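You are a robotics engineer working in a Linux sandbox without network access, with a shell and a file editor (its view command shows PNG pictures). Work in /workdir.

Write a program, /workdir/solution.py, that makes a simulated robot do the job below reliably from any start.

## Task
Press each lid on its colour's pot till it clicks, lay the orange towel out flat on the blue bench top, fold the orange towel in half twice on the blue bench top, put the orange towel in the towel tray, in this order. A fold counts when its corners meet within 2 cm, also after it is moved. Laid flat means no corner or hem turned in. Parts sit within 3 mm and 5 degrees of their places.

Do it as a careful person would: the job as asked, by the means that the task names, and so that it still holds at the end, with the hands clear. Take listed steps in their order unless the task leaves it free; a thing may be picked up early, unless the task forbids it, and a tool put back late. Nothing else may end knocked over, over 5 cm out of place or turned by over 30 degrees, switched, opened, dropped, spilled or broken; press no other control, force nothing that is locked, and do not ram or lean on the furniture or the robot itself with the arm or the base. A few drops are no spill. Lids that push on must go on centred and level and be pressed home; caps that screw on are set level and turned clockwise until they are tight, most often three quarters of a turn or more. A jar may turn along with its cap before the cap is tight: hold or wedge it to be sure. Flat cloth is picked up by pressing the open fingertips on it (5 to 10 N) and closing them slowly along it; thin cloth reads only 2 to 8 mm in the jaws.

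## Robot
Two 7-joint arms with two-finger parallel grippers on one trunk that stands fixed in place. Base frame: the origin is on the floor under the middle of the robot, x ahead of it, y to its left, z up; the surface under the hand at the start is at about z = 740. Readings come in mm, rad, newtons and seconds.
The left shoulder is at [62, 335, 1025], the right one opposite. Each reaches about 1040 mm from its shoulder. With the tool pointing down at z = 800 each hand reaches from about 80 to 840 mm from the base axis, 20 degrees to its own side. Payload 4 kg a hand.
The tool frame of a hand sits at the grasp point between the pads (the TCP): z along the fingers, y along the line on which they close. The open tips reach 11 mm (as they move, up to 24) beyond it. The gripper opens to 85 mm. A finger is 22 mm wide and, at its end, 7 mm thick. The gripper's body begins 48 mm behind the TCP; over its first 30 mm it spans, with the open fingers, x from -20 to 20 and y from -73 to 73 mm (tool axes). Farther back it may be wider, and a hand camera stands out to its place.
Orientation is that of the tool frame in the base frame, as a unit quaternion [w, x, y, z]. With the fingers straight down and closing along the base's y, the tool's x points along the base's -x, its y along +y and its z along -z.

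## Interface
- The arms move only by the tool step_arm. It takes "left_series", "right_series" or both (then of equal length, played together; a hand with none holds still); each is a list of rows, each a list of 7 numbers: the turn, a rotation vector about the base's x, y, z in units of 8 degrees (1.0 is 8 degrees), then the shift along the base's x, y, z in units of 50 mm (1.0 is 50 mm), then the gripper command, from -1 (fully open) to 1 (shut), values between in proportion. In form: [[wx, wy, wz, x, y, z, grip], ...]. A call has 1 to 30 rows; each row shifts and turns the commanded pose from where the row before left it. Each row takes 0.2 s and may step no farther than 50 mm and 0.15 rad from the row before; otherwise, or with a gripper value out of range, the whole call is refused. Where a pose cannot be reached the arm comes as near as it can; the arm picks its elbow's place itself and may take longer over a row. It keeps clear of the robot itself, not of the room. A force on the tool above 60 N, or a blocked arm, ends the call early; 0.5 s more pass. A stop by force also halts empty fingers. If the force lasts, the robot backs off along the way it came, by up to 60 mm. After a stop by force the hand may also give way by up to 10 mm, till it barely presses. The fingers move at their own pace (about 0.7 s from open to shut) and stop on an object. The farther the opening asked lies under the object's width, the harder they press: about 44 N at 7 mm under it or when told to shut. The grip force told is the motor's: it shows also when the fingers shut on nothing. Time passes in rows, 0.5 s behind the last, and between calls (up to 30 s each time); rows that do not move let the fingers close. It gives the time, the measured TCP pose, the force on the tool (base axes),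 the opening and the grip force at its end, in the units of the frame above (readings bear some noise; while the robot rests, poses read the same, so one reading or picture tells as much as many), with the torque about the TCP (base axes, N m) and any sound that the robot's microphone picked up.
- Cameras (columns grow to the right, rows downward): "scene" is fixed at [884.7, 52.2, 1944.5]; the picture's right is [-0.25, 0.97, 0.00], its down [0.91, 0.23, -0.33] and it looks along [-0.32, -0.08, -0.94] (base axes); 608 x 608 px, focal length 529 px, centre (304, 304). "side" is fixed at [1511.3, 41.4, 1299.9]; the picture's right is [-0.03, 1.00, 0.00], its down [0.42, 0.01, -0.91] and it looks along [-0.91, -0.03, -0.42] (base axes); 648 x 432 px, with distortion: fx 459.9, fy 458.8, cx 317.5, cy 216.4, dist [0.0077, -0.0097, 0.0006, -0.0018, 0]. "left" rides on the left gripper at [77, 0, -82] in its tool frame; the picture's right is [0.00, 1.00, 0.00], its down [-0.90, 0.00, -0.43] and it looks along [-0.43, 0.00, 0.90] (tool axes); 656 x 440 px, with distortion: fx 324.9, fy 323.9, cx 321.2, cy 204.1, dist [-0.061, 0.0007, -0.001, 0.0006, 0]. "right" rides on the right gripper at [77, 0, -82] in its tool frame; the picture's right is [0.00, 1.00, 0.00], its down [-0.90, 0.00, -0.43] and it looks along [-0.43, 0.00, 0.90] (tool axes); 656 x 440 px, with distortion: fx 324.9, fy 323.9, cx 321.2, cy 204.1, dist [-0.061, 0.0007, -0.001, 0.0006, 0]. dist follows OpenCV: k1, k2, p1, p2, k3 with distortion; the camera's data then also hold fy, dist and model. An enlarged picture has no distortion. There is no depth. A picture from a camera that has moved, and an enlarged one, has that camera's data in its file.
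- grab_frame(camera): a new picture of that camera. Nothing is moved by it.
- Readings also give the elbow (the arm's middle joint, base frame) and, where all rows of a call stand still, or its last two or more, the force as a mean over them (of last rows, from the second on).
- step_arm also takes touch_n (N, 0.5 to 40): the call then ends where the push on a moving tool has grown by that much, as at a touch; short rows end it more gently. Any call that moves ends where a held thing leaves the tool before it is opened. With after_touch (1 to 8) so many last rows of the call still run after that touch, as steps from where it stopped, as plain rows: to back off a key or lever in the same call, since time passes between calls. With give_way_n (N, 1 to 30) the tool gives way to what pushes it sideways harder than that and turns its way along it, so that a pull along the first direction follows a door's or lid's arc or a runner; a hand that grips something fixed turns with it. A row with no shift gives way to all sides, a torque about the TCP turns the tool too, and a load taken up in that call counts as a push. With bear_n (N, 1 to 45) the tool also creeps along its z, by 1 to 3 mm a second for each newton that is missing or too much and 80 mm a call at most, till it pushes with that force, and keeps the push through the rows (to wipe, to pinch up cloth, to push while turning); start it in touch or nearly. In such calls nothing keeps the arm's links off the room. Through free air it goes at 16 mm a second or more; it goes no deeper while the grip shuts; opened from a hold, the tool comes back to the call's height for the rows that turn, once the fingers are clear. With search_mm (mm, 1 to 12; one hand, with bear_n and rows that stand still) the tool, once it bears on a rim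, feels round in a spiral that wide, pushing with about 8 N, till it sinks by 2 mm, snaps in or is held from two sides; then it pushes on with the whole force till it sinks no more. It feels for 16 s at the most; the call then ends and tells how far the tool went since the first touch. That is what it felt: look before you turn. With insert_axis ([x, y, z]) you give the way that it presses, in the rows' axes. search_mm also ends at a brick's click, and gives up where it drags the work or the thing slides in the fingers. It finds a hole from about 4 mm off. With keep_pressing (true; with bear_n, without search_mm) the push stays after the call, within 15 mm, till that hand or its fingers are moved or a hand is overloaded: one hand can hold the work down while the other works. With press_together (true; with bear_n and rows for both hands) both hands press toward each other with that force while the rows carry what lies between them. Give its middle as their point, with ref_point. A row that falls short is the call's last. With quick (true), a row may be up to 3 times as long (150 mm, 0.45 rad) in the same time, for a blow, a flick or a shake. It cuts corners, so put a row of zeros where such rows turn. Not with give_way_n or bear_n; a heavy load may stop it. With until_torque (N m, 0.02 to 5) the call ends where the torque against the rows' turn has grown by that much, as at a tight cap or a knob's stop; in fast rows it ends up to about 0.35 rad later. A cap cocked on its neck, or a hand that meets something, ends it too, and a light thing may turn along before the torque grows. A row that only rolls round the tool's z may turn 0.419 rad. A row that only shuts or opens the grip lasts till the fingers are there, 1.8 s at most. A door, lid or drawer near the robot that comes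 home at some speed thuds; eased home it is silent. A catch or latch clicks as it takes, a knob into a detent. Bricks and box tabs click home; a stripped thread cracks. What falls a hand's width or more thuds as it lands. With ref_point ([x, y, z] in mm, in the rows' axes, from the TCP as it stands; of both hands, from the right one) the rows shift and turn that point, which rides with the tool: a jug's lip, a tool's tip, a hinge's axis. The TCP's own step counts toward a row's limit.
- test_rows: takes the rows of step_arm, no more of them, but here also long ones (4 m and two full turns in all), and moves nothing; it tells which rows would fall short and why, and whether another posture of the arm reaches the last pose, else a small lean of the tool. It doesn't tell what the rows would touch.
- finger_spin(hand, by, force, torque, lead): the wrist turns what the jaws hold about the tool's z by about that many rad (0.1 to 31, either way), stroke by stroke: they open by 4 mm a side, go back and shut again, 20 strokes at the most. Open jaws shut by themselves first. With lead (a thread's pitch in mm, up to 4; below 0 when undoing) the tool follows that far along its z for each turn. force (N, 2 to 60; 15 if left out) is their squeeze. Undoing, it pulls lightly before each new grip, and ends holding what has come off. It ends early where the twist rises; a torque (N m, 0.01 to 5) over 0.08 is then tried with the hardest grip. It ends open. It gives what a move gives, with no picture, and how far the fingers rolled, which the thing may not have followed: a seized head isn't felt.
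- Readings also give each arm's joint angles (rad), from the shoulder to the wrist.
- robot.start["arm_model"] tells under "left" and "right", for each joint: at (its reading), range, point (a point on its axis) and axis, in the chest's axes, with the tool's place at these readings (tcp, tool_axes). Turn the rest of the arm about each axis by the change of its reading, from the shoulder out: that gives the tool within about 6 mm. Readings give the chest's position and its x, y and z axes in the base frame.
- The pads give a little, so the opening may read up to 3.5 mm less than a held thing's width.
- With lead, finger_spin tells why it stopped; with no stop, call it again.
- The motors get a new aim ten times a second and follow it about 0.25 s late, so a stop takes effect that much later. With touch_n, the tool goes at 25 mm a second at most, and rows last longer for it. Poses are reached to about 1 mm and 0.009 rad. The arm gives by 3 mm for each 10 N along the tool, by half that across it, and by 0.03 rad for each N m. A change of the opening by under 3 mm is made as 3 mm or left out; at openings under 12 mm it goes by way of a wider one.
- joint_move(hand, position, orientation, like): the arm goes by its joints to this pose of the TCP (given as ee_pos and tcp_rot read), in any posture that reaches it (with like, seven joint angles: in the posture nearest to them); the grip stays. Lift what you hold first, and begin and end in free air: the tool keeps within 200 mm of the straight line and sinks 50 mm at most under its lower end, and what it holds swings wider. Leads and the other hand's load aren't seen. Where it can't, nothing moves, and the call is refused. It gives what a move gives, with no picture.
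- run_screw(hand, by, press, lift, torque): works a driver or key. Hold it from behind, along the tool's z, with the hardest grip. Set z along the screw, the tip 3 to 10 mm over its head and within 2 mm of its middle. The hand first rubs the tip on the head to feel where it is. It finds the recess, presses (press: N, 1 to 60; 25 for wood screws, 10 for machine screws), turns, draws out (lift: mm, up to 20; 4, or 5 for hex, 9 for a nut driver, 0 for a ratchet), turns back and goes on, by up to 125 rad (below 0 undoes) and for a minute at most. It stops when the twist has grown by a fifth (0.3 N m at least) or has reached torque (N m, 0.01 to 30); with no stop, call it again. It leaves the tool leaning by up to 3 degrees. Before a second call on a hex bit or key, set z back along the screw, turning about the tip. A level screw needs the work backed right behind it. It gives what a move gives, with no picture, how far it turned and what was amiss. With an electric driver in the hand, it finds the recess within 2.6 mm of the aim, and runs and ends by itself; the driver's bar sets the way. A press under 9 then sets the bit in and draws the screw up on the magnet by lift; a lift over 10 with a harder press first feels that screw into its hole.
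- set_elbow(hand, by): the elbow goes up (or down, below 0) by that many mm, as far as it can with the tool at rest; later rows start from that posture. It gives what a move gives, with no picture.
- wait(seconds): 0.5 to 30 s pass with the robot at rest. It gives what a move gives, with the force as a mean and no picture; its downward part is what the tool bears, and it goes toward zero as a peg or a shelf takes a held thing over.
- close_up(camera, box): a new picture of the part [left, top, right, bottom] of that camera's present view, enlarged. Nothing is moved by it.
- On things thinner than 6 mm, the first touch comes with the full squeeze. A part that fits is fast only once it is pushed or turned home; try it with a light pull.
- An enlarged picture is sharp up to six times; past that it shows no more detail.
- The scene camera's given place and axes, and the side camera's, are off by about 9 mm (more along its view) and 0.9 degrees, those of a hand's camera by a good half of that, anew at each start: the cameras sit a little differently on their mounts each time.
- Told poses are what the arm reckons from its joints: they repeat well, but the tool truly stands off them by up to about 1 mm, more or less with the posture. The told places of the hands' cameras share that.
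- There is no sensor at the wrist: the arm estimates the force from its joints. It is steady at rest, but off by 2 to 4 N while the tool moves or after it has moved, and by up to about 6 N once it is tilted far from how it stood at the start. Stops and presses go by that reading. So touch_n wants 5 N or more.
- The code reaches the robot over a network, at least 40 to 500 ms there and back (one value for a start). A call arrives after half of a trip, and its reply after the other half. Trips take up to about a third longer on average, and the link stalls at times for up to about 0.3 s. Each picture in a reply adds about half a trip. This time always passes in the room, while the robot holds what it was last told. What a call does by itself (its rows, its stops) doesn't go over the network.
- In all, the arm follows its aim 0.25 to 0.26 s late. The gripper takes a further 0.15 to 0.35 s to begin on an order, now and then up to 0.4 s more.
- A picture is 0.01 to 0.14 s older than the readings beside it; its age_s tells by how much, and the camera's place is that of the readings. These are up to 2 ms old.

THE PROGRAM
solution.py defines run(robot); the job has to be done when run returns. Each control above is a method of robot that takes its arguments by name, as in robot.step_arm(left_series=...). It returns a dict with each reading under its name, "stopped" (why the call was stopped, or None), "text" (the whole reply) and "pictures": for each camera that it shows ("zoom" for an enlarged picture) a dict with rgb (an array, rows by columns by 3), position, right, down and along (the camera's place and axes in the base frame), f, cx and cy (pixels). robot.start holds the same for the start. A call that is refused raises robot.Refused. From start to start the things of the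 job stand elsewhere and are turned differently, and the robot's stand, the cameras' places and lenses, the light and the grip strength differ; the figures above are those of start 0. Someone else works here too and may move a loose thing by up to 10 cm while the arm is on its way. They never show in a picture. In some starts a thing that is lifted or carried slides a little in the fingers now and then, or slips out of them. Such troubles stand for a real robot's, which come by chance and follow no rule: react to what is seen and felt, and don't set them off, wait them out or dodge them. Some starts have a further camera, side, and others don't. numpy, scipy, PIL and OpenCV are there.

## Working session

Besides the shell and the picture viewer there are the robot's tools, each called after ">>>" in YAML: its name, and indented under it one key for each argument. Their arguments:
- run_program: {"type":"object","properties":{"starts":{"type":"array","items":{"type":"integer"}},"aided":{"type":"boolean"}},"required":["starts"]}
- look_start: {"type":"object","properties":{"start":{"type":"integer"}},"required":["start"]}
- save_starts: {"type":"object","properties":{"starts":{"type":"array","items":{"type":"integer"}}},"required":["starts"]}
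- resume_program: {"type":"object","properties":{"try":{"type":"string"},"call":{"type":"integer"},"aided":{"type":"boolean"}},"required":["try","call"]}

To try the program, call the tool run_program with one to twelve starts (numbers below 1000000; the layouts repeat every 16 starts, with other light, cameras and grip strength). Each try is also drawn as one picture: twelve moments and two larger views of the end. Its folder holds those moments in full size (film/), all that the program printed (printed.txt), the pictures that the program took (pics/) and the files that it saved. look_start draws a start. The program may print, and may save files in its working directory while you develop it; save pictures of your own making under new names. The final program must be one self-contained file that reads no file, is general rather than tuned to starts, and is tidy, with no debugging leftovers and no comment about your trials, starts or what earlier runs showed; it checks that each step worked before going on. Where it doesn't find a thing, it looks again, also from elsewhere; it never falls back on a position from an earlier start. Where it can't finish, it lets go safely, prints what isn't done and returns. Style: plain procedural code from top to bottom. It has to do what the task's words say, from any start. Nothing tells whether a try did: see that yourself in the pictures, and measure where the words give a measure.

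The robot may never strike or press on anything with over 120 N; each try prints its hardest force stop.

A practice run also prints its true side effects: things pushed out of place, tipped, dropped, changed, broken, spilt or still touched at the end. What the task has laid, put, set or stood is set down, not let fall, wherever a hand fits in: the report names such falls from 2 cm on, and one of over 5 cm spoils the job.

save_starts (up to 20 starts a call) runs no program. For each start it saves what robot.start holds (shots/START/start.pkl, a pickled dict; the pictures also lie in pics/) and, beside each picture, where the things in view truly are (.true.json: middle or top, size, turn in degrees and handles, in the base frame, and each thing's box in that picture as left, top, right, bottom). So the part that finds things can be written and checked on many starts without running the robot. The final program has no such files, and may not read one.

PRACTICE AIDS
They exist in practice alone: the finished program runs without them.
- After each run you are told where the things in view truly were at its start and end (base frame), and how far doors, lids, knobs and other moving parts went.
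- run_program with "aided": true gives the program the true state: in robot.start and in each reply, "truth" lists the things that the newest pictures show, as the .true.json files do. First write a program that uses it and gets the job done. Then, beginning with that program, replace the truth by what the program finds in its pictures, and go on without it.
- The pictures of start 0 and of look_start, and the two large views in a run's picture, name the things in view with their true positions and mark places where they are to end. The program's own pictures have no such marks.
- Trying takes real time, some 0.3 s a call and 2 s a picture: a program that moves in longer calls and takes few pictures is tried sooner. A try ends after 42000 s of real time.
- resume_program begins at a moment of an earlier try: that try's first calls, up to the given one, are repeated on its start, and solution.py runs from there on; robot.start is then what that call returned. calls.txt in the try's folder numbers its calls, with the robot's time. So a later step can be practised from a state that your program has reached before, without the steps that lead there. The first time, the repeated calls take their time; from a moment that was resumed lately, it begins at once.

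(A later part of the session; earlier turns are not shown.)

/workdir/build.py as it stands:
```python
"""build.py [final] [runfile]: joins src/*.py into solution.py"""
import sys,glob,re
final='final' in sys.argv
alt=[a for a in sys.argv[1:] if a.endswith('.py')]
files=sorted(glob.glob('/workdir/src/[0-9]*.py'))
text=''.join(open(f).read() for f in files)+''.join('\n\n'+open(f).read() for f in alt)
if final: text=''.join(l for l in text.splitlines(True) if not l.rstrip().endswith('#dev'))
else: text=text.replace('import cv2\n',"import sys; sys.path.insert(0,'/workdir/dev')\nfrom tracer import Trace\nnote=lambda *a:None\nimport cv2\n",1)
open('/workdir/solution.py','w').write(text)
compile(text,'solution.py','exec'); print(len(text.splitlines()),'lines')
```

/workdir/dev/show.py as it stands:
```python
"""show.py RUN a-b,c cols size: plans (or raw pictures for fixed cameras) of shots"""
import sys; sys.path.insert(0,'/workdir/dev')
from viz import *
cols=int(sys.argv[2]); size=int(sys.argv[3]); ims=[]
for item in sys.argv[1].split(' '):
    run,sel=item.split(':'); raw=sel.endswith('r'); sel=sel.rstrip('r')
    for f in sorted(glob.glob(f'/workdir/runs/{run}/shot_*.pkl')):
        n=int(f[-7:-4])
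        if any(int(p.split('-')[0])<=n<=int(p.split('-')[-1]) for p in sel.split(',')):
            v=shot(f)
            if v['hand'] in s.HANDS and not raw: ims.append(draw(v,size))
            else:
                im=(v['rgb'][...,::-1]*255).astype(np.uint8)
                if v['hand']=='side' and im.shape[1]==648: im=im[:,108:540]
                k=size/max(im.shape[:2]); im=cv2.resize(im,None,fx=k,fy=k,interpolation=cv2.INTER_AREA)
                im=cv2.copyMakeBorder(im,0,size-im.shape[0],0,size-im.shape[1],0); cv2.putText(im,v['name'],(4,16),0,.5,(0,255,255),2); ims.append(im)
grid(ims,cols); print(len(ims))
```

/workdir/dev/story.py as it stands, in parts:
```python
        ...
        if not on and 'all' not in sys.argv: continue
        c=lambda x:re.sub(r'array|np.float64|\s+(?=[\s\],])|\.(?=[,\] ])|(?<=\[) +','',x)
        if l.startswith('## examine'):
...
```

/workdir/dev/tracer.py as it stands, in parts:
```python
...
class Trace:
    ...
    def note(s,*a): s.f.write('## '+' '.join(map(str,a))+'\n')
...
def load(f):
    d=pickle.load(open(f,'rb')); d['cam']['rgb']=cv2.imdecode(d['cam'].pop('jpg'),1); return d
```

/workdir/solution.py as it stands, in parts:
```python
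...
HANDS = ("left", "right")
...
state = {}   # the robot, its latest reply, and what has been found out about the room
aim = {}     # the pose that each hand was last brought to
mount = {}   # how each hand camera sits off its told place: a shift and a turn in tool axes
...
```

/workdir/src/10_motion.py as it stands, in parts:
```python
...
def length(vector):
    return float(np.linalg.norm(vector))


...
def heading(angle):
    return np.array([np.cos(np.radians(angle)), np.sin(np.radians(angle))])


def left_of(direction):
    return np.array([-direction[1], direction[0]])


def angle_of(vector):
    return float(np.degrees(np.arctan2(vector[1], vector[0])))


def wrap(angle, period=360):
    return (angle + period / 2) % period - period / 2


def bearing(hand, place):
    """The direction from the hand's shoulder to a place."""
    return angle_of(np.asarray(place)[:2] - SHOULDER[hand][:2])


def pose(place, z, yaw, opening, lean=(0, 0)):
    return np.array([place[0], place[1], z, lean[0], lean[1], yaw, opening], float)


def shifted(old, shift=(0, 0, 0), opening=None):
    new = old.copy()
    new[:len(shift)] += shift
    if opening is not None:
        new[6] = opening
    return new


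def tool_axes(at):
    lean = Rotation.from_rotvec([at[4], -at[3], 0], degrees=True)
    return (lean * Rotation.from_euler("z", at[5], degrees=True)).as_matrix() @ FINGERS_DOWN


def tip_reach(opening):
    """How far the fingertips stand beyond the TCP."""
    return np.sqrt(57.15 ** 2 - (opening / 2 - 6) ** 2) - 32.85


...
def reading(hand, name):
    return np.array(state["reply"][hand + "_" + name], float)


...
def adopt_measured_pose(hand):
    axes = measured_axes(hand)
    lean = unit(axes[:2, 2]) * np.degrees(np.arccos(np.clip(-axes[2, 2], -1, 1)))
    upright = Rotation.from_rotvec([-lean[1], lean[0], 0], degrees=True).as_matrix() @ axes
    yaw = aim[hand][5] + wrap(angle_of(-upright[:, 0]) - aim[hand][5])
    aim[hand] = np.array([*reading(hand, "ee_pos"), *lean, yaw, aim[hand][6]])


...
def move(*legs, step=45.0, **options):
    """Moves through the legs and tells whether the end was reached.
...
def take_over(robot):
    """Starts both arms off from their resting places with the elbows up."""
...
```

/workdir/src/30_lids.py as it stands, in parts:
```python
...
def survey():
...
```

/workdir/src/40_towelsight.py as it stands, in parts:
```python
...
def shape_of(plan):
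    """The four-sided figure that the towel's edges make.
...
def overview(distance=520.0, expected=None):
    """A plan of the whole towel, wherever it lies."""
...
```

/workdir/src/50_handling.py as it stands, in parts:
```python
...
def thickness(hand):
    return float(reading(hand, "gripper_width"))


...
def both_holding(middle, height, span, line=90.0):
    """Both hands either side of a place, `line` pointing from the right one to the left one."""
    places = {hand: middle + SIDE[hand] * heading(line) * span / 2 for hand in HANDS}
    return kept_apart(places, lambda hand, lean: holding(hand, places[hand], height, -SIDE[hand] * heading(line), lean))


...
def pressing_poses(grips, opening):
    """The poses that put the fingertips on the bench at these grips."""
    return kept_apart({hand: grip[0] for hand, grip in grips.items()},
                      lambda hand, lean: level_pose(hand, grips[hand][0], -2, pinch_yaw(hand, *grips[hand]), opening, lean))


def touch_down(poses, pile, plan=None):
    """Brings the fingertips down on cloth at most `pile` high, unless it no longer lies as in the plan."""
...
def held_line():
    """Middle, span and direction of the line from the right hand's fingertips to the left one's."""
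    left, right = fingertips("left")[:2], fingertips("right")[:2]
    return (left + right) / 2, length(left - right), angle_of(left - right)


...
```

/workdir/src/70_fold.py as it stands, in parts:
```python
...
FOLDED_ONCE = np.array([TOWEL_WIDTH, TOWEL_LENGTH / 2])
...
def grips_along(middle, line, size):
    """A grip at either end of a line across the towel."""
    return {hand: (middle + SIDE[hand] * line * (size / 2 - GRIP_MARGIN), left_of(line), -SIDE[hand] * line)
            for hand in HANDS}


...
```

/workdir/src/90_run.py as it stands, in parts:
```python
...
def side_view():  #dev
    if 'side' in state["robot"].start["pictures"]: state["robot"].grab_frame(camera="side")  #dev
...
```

View /workdir/v/a.png

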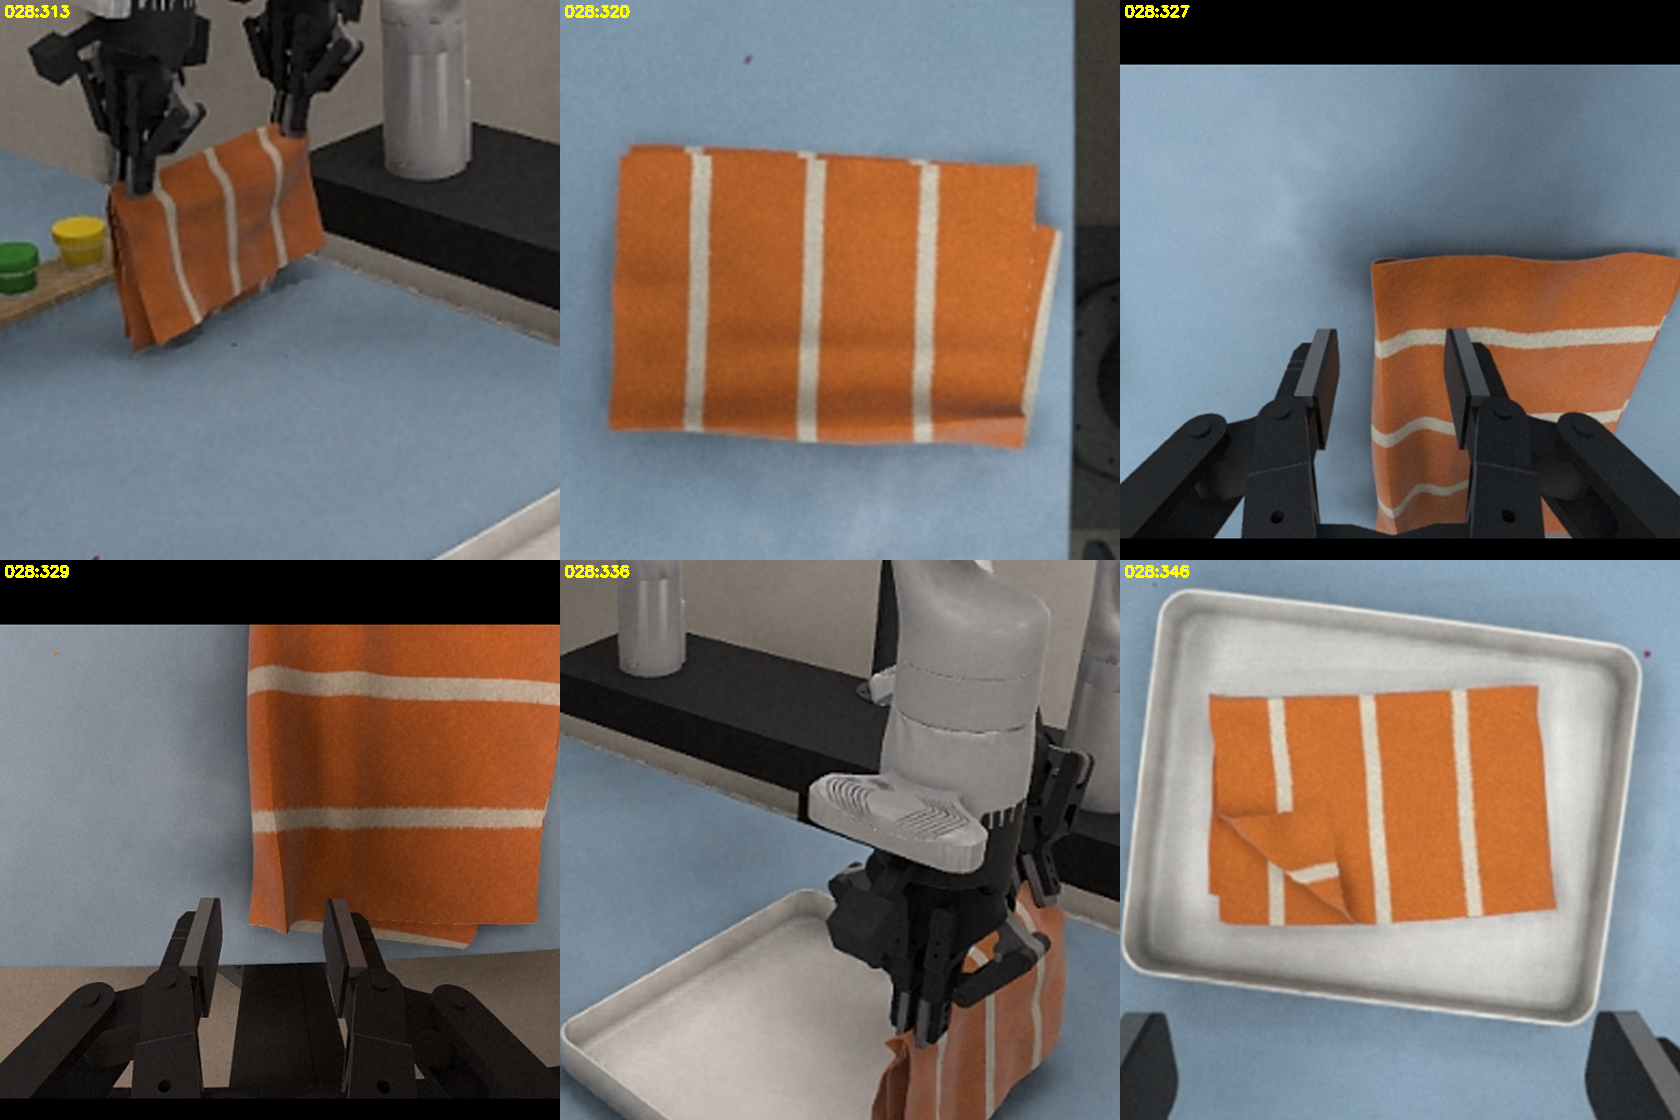

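```bash
cd /workdir && cat > dev/common.py <<'E'
def truth(name):
    for t in state['reply'].get('truth',[]):
        if t['name']==name: return t
def own(): return np.array(truth('orange towel')['own_corners'])
def dev_zone():
    import os,json,glob
    n=int(os.getcwd().split('start')[-1]); state['n']=n; T={}
    for f in sorted(glob.glob(f'/workdir/shots/{n%16}/pics/*.true.json')):
        d=json.load(open(f)); T.update({t['name']:t for t in (d if isinstance(d,list) else d['things'])})
    b=T['blue bench top']['top']; t=T['tray']; a=np.radians(t['yaw'])
    edge=t['top'][1]-120*abs(np.sin(a))-150*abs(np.cos(a))
    state['near']=b[0]-359; state['middle']=(edge+b[1]-270)/2; state['T']=T; state['rack']=(np.array([state['near']+199,b[1]-300]),heading(0),np.array([152,30]))
    state['tray']=(np.array(t['top'][:2]),heading(wrap(t['yaw']+90,180)),np.array([150,120])); state['twist']={h:180 for h in HANDS}; state['deadline']=1e9
def dev_start(robot,resume=False):
    import pickle
    robot = Trace(robot); globals()['note'] = robot.note
    if resume:
        state.update(robot=robot,reply=robot.start,told='')
        for h in HANDS:
            aim[h]=pose((0,0),0,bearing(h,reading(h,'ee_pos'))+180,0 if thickness(h)<12 else thickness(h)); adopt_measured_pose(h)
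    else: take_over(robot)
    dev_zone(); M=pickle.load(open('/workdir/dev/mounts.pkl','rb'))
    if state['n'] in M: mount.update(M[state['n']])
    else: survey()
def rel(tag,mid=None,line=None):
    if mid is None: mid,_,line=held_line()
    o=own(); a=heading(line); note('REL',tag,[(round((p[:2]-mid)@a),round((p[:2]-mid)@left_of(a)),round(p[2]-740)) for p in o],'most',round(max(length(p-q) for p in o for q in o)),'flat',round(max(length((p-q)[:2]) for p in o for q in o)),'top',truth('orange towel')['top_z'],[(thickness(h),float(reading(h,'grasp_force')),float(reading(h,'ft_force')[2])) for h in HANDS])
def pics():
    for h in HANDS: state['robot'].grab_frame(camera=h)
    side_view()
E
python3 - <<'E'
import pickle,glob,sys
sys.path.insert(0,'/workdir/dev')
M=pickle.load(open('/workdir/dev/mounts.pkl','rb')); print(list(M))
for r in glob.glob('/workdir/runs/028_start*'):
    d=pickle.load(open(sorted(glob.glob(r+'/shot_*.pkl'))[-1],'rb')); M[int(r.split('start')[-1])]=d['mount']
pickle.dump(M,open('/workdir/dev/mounts.pkl','wb'))
E
cat > dev/exp10.py <<'E'
OPENING, OFFSET = 24, 0
def close_on(hands,opening,force=9):
    rows=[]
    for k,width in enumerate([*np.arange(opening-5,8,-5),0],1):
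        rows.append({h:shifted(aim[h],tool_axes(aim[h])[:,2]*(tip_reach(opening)-tip_reach(width))+[0.05*k,0,0],width) for h in hands})
    move({'rows':2},*rows,bear_n=force)
def run(robot):
    dev_start(robot,True)
    plan=overview(430,own()[:,:2].mean(0)-[50,50]); shape=shape_of(plan)
    line=left_of(shape["along"])*np.sign(left_of(shape["along"])[0])
    grips=grips_along(shape["centre"]+OFFSET*left_of(line),line,FOLDED_ONCE[1])
    touch_down(pressing_poses(grips,OPENING),10); rel('down')
    close_on(HANDS,OPENING); rel('closed')
    for hand,(place,closing,lead) in grips.items(): state["twist"][hand]=angle_of(lead)-aim[hand][5]
    for up in(2,2,2,3,8):
        move({h:shifted(aim[h],[0,0,up]) for h in HANDS}); rel(f'up {up}')
    pics()
    mid,span,ln=held_line()
    move(both_holding(mid,165,span,ln),step=25); rel('hanging'); pics()
E
python3 build.py dev/common.py dev/exp10.py; sed -n '100,106p' runs/022_start1/calls.txt | cut -c1-150
```

```text
[8, 10, 6, 0, 13, 3, 5, 1, 12, 2, 15, 4]
1461 lines
100 260.0 s step_arm
101 262.4 s step_arm
102 263.2 s step_arm
103 263.4 s grab_frame
```

>>> resume_program:
  try: "022_start1"
  call: 103
  aided: true

```text
start 1: the program ran to its end; ended at 289 s after 18 calls; force stops 0; side effects: cu towel is still touched; picture: runs/029_start1/film.png
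truly, at the start (base frame, mm): red pot lid middle [498.0, -451.0, 746.0], turned -143.0 degrees; yellow pot lid middle [761.0, -437.0, 746.0], turned 164.0 degrees; green pot lid middle [372.0, -310.0, 746.0], turned 126.0 degrees; purple pot lid middle [460.0, -354.0, 746.0], turned -104.0 degrees; orange towel middle [543.0, 25.0, 758.0], its own corners [[528.0, -24.0, 741.0], [603.0, -65.0, 762.0], [643.0, 60.0, 741.0], [446.0, 154.0, 741.0]], 26% lying open; blue bench top top [680.0, 50.0, 740.0], turned -90.0 degrees; tray top [537.0, 434.0, 744.0], turned -109.0 degrees; towel tray middle [537.0, 434.0, 757.0], turned -109.0 degrees
truly, at the end (base frame, mm): red pot lid middle [498.0, -451.0, 746.0], turned -143.0 degrees; yellow pot lid middle [761.0, -437.0, 746.0], turned 164.0 degrees; green pot lid middle [372.0, -310.0, 746.0], turned 126.0 degrees; purple pot lid middle [460.0, -354.0, 746.0], turned -104.0 degrees; orange towel middle [503.0, 5.0, 810.0], its own corners [[599.0, 95.0, 768.0], [607.0, 67.0, 770.0], [576.0, -63.0, 741.0], [464.0, 95.0, 741.0]], 20% lying open; blue bench top top [680.0, 50.0, 740.0], turned -90.0 degrees; tray top [537.0, 434.0, 744.0], turned -109.0 degrees; towel tray middle [537.0, 434.0, 757.0], turned -109.0 degrees
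```

```bash
cd /workdir; grep -E "^##|!!" runs/029_start1/trace.txt | cut -c1-220; grep -E "^[0-9]+ step" runs/029_start1/trace.txt | awk '{print $1,$3,$(NF-1),$NF}' | tail -12
```

```text
## REPORT overview hems 287 297 sides 3 15 diag 295 290 top 754.0 open 0.51 [[507, 197, 4], [691, -23, 14], [697, -28, 1], [504, 198, 3]]
## shape [520.  16.] -50 [292.7 217.3] [1.4 3. ] [4.4 2.8 0.6 0.2] 1.6
     !! stopped in row 4 (left hand): the force on the tool changed by as much as was asked; the commanded pose now lies on the row's line, as far along as the tool got
## REL down [(106, 146, 4), (105, -140, 14), (106, -148, 1), (104, 149, 3)] most 297 flat 297 top 754.0 [(24.5, 0.1, 3.6), (23.9, 0.1, 2.9)]
## REL closed [(106, 134, 1), (101, -133, 15), (103, -142, 1), (101, 145, 3)] most 287 flat 287 top 756.0 [(7.9, 26.7, 9.2), (1.3, 19.4, 9.2)]
## REL up 2 [(106, 132, 1), (101, -133, 15), (103, -141, 1), (101, 145, 3)] most 286 flat 286 top 757.0 [(7.9, 26.9, 6.2), (1.3, 19.0, 7.8)]
## REL up 2 [(108, 130, 2), (100, -133, 15), (103, -141, 1), (102, 143, 3)] most 285 flat 285 top 757.0 [(7.9, 26.3, 3.6), (1.3, 19.0, 4.8)]
## REL up 2 [(112, 129, 2), (102, -130, 14), (103, -142, 1), (104, 144, 2)] most 286 flat 286 top 757.0 [(7.9, 25.9, 1.8), (1.3, 19.0, 0.8)]
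## REL up 3 [(111, 129, 2), (100, -133, 14), (101, -144, 1), (105, 143, 2)] most 288 flat 288 top 757.0 [(2.9, 5.9, 2.6), (1.3, 18.7, 0.1)]
## REL up 8 [(110, 130, 2), (99, -131, 14), (99, -144, 1), (105, 145, 2)] most 289 flat 289 top 763.0 [(2.3, 5.1, 0.5), (1.3, 19.5, -0.5)]
## REL hanging [(109, 10, 28), (97, -21, 32), (-10, -97, 1), (6, 96, 1)] most 194 flat 194 top 914.0 [(2.3, 5.6, 1.8), (1.3, 19.0, -0.6)]
2 snap<look<look_down t=265.5 real=11
4 travel<touch_down t=268.6 real=29
5 travel<touch_down t=272.1 real=47
6 touch_down t=273.1 real=55
7 touch_down t=274.8 real=83
8 close_on t=282.2 real=294
9 left_=1 t=283.0 real=319
10 left_=1 t=283.8 real=341
11 left_=1 t=284.6 real=367
12 left_=1 t=285.4 real=393
13 left_=1 t=286.3 real=412
16 left_=7 t=288.8 real=468
```

```bash
cd /workdir && sed -i 's/^OPENING, OFFSET = .*/OPENING, OFFSET = 55, 0/' dev/exp10.py && sed -i 's/for up in(2,2,2,3,8):/for up in(3,3,3,8):/' dev/exp10.py && python3 build.py dev/common.py dev/exp10.py
```

```text
1461 lines
```

>>> resume_program:
  try: "022_start1"
  call: 103
  aided: true

```text
start 1: the program ran to its end; ended at 288 s after 17 calls; force stops 0; side effects: cu towel is still touched; picture: runs/030_start1/film.png
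truly, at the start (base frame, mm): red pot lid middle [498.0, -451.0, 746.0], turned -143.0 degrees; yellow pot lid middle [761.0, -437.0, 746.0], turned 164.0 degrees; green pot lid middle [372.0, -310.0, 746.0], turned 126.0 degrees; purple pot lid middle [460.0, -354.0, 746.0], turned -104.0 degrees; orange towel middle [543.0, 25.0, 758.0], its own corners [[528.0, -24.0, 741.0], [603.0, -65.0, 762.0], [643.0, 60.0, 741.0], [446.0, 154.0, 741.0]], 26% lying open; blue bench top top [680.0, 50.0, 740.0], turned -90.0 degrees; tray top [537.0, 434.0, 744.0], turned -109.0 degrees; towel tray middle [537.0, 434.0, 757.0], turned -109.0 degrees
truly, at the end (base frame, mm): red pot lid middle [498.0, -451.0, 746.0], turned -143.0 degrees; yellow pot lid middle [761.0, -437.0, 746.0], turned 164.0 degrees; green pot lid middle [372.0, -310.0, 746.0], turned 126.0 degrees; purple pot lid middle [460.0, -354.0, 746.0], turned -104.0 degrees; orange towel middle [521.0, 17.0, 852.0], its own corners [[589.0, 85.0, 784.0], [614.0, 65.0, 794.0], [595.0, 76.0, 773.0], [593.0, 75.0, 779.0]], 7% lying open; blue bench top top [680.0, 50.0, 740.0], turned -90.0 degrees; tray top [537.0, 434.0, 744.0], turned -109.0 degrees; towel tray middle [537.0, 434.0, 757.0], turned -109.0 degrees
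```

```bash
cd /workdir; r=$(ls -d runs/* | tail -1); echo $r; grep -E "^##|!!" $r/trace.txt | cut -c1-220; grep -E "^[0-9]+ step" $r/trace.txt | awk '{print $1,$3,$(NF-1),$NF}' | tail -8
```

```text
runs/030_start1
## REPORT overview hems 287 297 sides 3 15 diag 295 290 top 754.0 open 0.51 [[507, 197, 4], [691, -23, 14], [697, -28, 1], [504, 198, 3]]
## shape [520.  17.] -50 [292.6 217.4] [1.7 2.8] [4.7 2.7 0.4 0.4] 1.7
     !! stopped in row 4 (right hand): the force on the tool changed by as much as was asked; the commanded pose now lies on the row's line, as far along as the tool got
## REL down [(106, 146, 4), (105, -140, 14), (106, -148, 1), (105, 148, 3)] most 296 flat 296 top 754.0 [(55.6, 0.8, 1.5), (54.7, 0.6, 2.8)]
## REL closed [(107, 119, 3), (107, -111, 13), (110, -117, 1), (106, 121, 3)] most 238 flat 238 top 767.0 [(3.6, 23.0, 9.3), (3.6, 28.2, 9.3)]
## REL up 3 [(108, 119, 3), (107, -111, 13), (110, -117, 1), (106, 121, 3)] most 238 flat 238 top 767.0 [(3.6, 23.4, 6.6), (3.6, 27.8, 6.0)]
## REL up 3 [(109, 117, 3), (107, -111, 14), (110, -117, 1), (108, 120, 3)] most 237 flat 237 top 768.0 [(3.6, 22.9, 2.6), (3.6, 27.7, 1.9)]
## REL up 3 [(109, 116, 2), (106, -112, 13), (109, -117, 1), (107, 120, 3)] most 237 flat 237 top 770.0 [(3.6, 22.3, 2.1), (3.6, 27.2, 0.0)]
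## REL up 8 [(107, 116, 2), (104, -112, 13), (108, -117, 1), (105, 121, 3)] most 238 flat 238 top 777.0 [(3.6, 22.2, 0.7), (3.6, 27.9, 0.1)]
## REL hanging [(96, 7, 45), (102, -24, 54), (95, -5, 33), (93, -4, 39)] most 33 flat 32 top 931.0 [(3.6, 22.4, -0.1), (3.6, 28.0, -0.4)]
6 touch_down t=274.3 real=47
7 touch_down t=276.0 real=69
8 close_on t=281.8 real=181
9 left_=1 t=282.6 real=203
10 left_=1 t=283.4 real=224
11 left_=1 t=284.2 real=244
12 left_=1 t=285.0 real=262
15 left_=7 t=287.6 real=320
```

```bash
cd /workdir && for s in 35 40 42 47; do python3 dev/story.py 028_start$s | cut -c1-130 | grep -E "==|pinch|overview|STAGE|LOST|undist|smoothed|shape|ACTION [ds]" | head -48; done
```

```text
== 028_start35
   192 overview hems 87 182 sides 153 112 diag 111 235 top 792.0 open 0.25  [1, 8, 27, 1]
   200 t323 pinch r c3@19 flaw 0.7 w 2.1 lean 0 tw 13
   213 t363 pinch l c1@43 flaw 2.1 w 4.5 lean 0 tw 90
   237 t431 pinch l c1@8 flaw 1.8 w 3.6 lean 0 tw 90
   255 t477 pinch r c0@19 flaw 0.5 w 3.3 lean 0 tw 177
   268 overview hems 277 286 sides 387 353 diag 483 445 top 756.0 open 0.86  [-47, -73, 2, 16]
      shape [399 30] 6 [366.1 287.5] [34 5.2] [0.2 5.2 3.6 5.9] 3.0
268 t512 ACTION draw
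   278 overview hems 285 284 sides 430 430 diag 518 514 top 756.0 open 0.98  [1, 1, 2, 16]
      shape [525 10] -1 [428.6 289.3] [1.9 0.7] [1.3 7 3 5.7] 1.5
278 t540 STAGE flat
   284 undisturbed [(0.839), (1.0)]
284 t550 LOST ['pinch', 'touch_down']
   293 overview hems 285 284 sides 430 430 diag 518 514 top 756.0 open 0.98  [1, 1, 2, 16]
      shape [525 11] -1 [428.3 289] [1.9 0.9] [1.8 7 3.5 5] 1.4
293 t570 STAGE flat
   299 undisturbed [(0.849), (1.0)]
299 t581 LOST ['pinch', 'touch_down']
   308 overview hems 285 284 sides 430 430 diag 518 514 top 756.0 open 0.98  [1, 1, 2, 16]
      shape [525 11] -1 [428.3 289.2] [1.5 0.1] [0.9 6.8 3.2 5.2] 1.4
308 t603 STAGE flat
   314 undisturbed [(0.935), (1.0)]
314 t614 LOST ['pinch', 'touch_down']
== 028_start40
   174 overview hems 86 191 sides 176 128 diag 105 259 top 800.0 open 0.26  [1, 15, 1, 1]
   181 t299 pinch l c0@50 flaw 1.2 w 4.5 lean 1 tw 175
   193 t332 pinch r c2@63 flaw 0.4 w 2.0 lean 1 tw -135
   211 t380 pinch r c1@21 flaw 0.4 w 2.5 lean 0 tw 177
   224 overview hems 263 229 sides 114 361 diag 272 357 top 771.0 open 0.67  [1, -54, 2, 1]
   232 t434 pinch l c2@30 flaw 0.6 w 2.5 lean 0 tw -5
   246 t474 pinch r c0@50 flaw 0.3 w 5.3 lean 0 tw -134
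   264 t514 pinch r c3@22 flaw 0.5 w 2.5 lean 0 tw -179
   277 overview hems 292 289 sides 395 383 diag 482 489 top 749.0 open 0.88  [3, 1, -58, -53]
      shape [408 -145] -1 [374.8 288.1] [5.9 3.3] [2.2 0.9 0.2 4.6] 1.3
277 t546 ACTION draw
   287 overview hems 291 297 sides 430 437 diag 524 523 top 749.0 open 1.0  [3, 1, 1, 2]
      shape [522 -141] -1 [431.8 290.2] [2.5 2.3] [2.5 5 0.9 4] 1.3
287 t574 STAGE flat
   296 t602 pinch l c2@197 flaw  w 4.5 lean 4 tw 180
   296 t602 pinch r c3@195 flaw  w 4.5 lean 4 tw -180
   307 overview hems 295 298 sides 6 11 diag 303 290 top 756.0 open 0.52  [3, 1, 1, 1]
307 t627 STAGE fold1
      shape [456 -143] 90 [295.8 215.4] [5.7 1.7] [3.5 11.3 4.1 8] 1.2
   316 t650 pinch l c1@129 flaw  w 3.9 lean 0 tw 0
   316 t650 pinch r c2@233 flaw  w 6.4 lean 12 tw -180
   327 overview hems 44 85 sides 157 83 diag 127 120 top 781.0 open 0.32  [2, 1, 1, 1]
327 t673 STAGE fold2
330 t677 LOST ['see_to_towel', 'put_in_tray']
== 028_start42
   186 overview hems 86 184 sides 160 127 diag 91 245 top 795.0 open 0.28  [1, 18, 1, 1]
   192 undisturbed [(0.989), (0.736)]
192 t284 LOST ['pinch', 'touch_down']
   201 overview hems 86 184 sides 160 127 diag 91 245 top 795.0 open 0.28  [1, 18, 1, 1]
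   209 t329 pinch r c3@5 flaw 0.7 w 4.3 lean 0 tw -171
   221 t362 pinch l c1@22 flaw 0.5 w 2.9 lean 4 tw 132
   239 t400 pinch l c2@23 flaw 1.3 w 2.3 lean 0 tw 175
   252 overview hems 292 274 sides 338 352 diag 456 436 top 757.0 open 0.8  [4, 17, -93, -82]
      shape [536 -94] 0 [332.7 287] [3 5.2] [3.3 0.1 0.6 2.4] 1.6
252 t431 ACTION draw
   262 overview hems 289 293 sides 437 436 diag 527 522 top 749.0 open 1.0  [4, 6, 1, 1]
      shape [606 -89] -1 [430.6 288] [4.1 3] [3.8 1.3 6.7 1.4] 1.4
262 t456 STAGE flat
   271 t476 pinch l c2@177 flaw  w 1.7 lean 4 tw -180
   271 t476 pinch r c3@187 flaw  w 2.0 lean 4 tw 180
   277 overview hems 292 293 sides 400 383 diag 492 486 top 757.0 open 0.9  [4, 7, 1, 1]
      shape [610 -88] -4 [387.4 288.7] [18.3 1.1] [1.5 1.9 7.3 5.5] 1.9
   280 overview hems 292 293 sides 400 383 diag 492 486 top 757.0 open 0.9  [4, 7, 1, 1]
      shape [610 -88] -4 [387.4 288.8] [18 1.3] [1.5 1.8 7.3 5.4] 1.9
   283 overview hems 292 293 sides 400 383 diag 492 486 top 757.0 open 0.9  [4, 7, 1, 1]
283 t501 LOST ['see_to_towel', 'fold_across']
   289 overview hems 292 293 sides 400 383 diag 492 486 top 757.0 open 0.9  [4, 7, 1, 1]
      shape [610 -88] -4 [387.3 288.7] [17.9 1.1] [1.3 2 7.2 5.2] 2.0
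289 t516 ACTION smooth
   295 smoothed hems 292 294 sides 400 383 diag 492 487 top 757.0 open 0.9  [4, 7, 1, 1]
   299 overview hems 292 294 sides 400 383 diag 492 487 top 757.0 open 0.9  [4, 7, 1, 1]
      shape [610 -88] -4 [387.5 288.4] [18.3 2.4] [1.4 1.9 6.2 5.7] 2.0
   307 t559 pinch r c3@22 flaw 0.4 w 2.3 lean 0 tw -177
   319 t591 pinch l c1@47 flaw 1.1 w 2.0 lean 1 tw 146
   337 t636 pinch l c2@20 flaw 0.6 w 2.9 lean 3 tw -178
== 028_start47
   178 overview hems 86 212 sides 185 103 diag 95 268 top 802.0 open 0.28  [1, 6, 1, 1]
   186 t323 pinch r c3@24 flaw 0.4 w 4.1 lean 0 tw -175
   198 t359 pinch l c1@73 flaw 0.4 w 6.7 lean 0 tw 133
   216 t405 pinch l c2@22 flaw 0.5 w 3.5 lean 0 tw 177
   229 overview hems 290 293 sides 353 349 diag 451 461 top 755.0 open 0.79  [15, 1, -92, -92]
      shape [490 -63] 2 [331.5 283.8] [1 4.7] [4.5 1.8 3.1 4.6] 1.7
229 t438 ACTION draw
   239 overview hems 286 296 sides 429 436 diag 519 524 top 755.0 open 0.99  [15, 1, 1, 3]
      shape [557 -67] -1 [430.6 286.5] [5 5.9] [2.6 2.1 3.2 2.4] 1.8
239 t464 STAGE flat
   248 t487 pinch l c2@198 flaw  w 2.3 lean 4 tw 180
   248 t487 pinch r c3@196 flaw  w 2.9 lean 4 tw 180
   259 overview hems 291 297 sides 14 8 diag 298 290 top 756.0 open 0.5  [16, 2, 2, 2]
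259 t512 STAGE fold1
      shape [456 -69] -89 [290.3 214.4] [3.3 3.7] [4.6 3.7 0.8 0.5] 1.8
   268 t536 pinch l c1@127 flaw  w 4.9 lean 0 tw 0
   268 t536 pinch r c0@234 flaw  w 7.5 lean 12 tw 180
   279 overview hems 15 119 sides 164 99 diag 98 174 top 792.0 open 0.31  [10, 3, 1, 1]
279 t560 STAGE fold2
282 t566 LOST ['see_to_towel', 'put_in_tray']
   288 overview hems 15 119 sides 164 99 diag 98 174 top 792.0 open 0.31  [10, 3, 1, 1]
   295 t604 pinch l c3@25 flaw 0.5 w 3.5 lean 0 tw -180
   307 t636 pinch r c0@40 flaw 0.9 w 2.0 lean 0 tw -47
   325 t682 pinch r c2@18 flaw 2.0 w 5.2 lean 0 tw 180
```

```bash
cd /workdir && python3 dev/show.py '028_start35:281-284r 028_start35:281-284 028_start34:191-194r 028_start34:191-194 028_start42:189-192r 028_start42:189-192' 4 420; grep -h undisturbed runs/028*/trace.txt | grep "^##" | sed 's/np.float64//g' | tr '\n' ' '
```

```text
12
## undisturbed [(1.0), (1.0)] ## undisturbed [(1.0), (1.0)] ## undisturbed [(1.0), (1.0)] ## undisturbed [(1.0), (1.0)] ## undisturbed [(0.993), (0.691)] ## undisturbed [(1.0), (1.0)] ## undisturbed [(0.972), (1.0)] ## undisturbed [(0.839), (1.0)] ## undisturbed [(0.849), (1.0)] ## undisturbed [(0.935), (1.0)] ## undisturbed [(1.0), (1.0)] ## undisturbed [(1.0), (1.0)] ## undisturbed [(0.989), (0.736)] ## undisturbed [(1.0), (1.0)] ## undisturbed [(1.0), (1.0)] ## undisturbed [(1.0), (1.0)] 
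```

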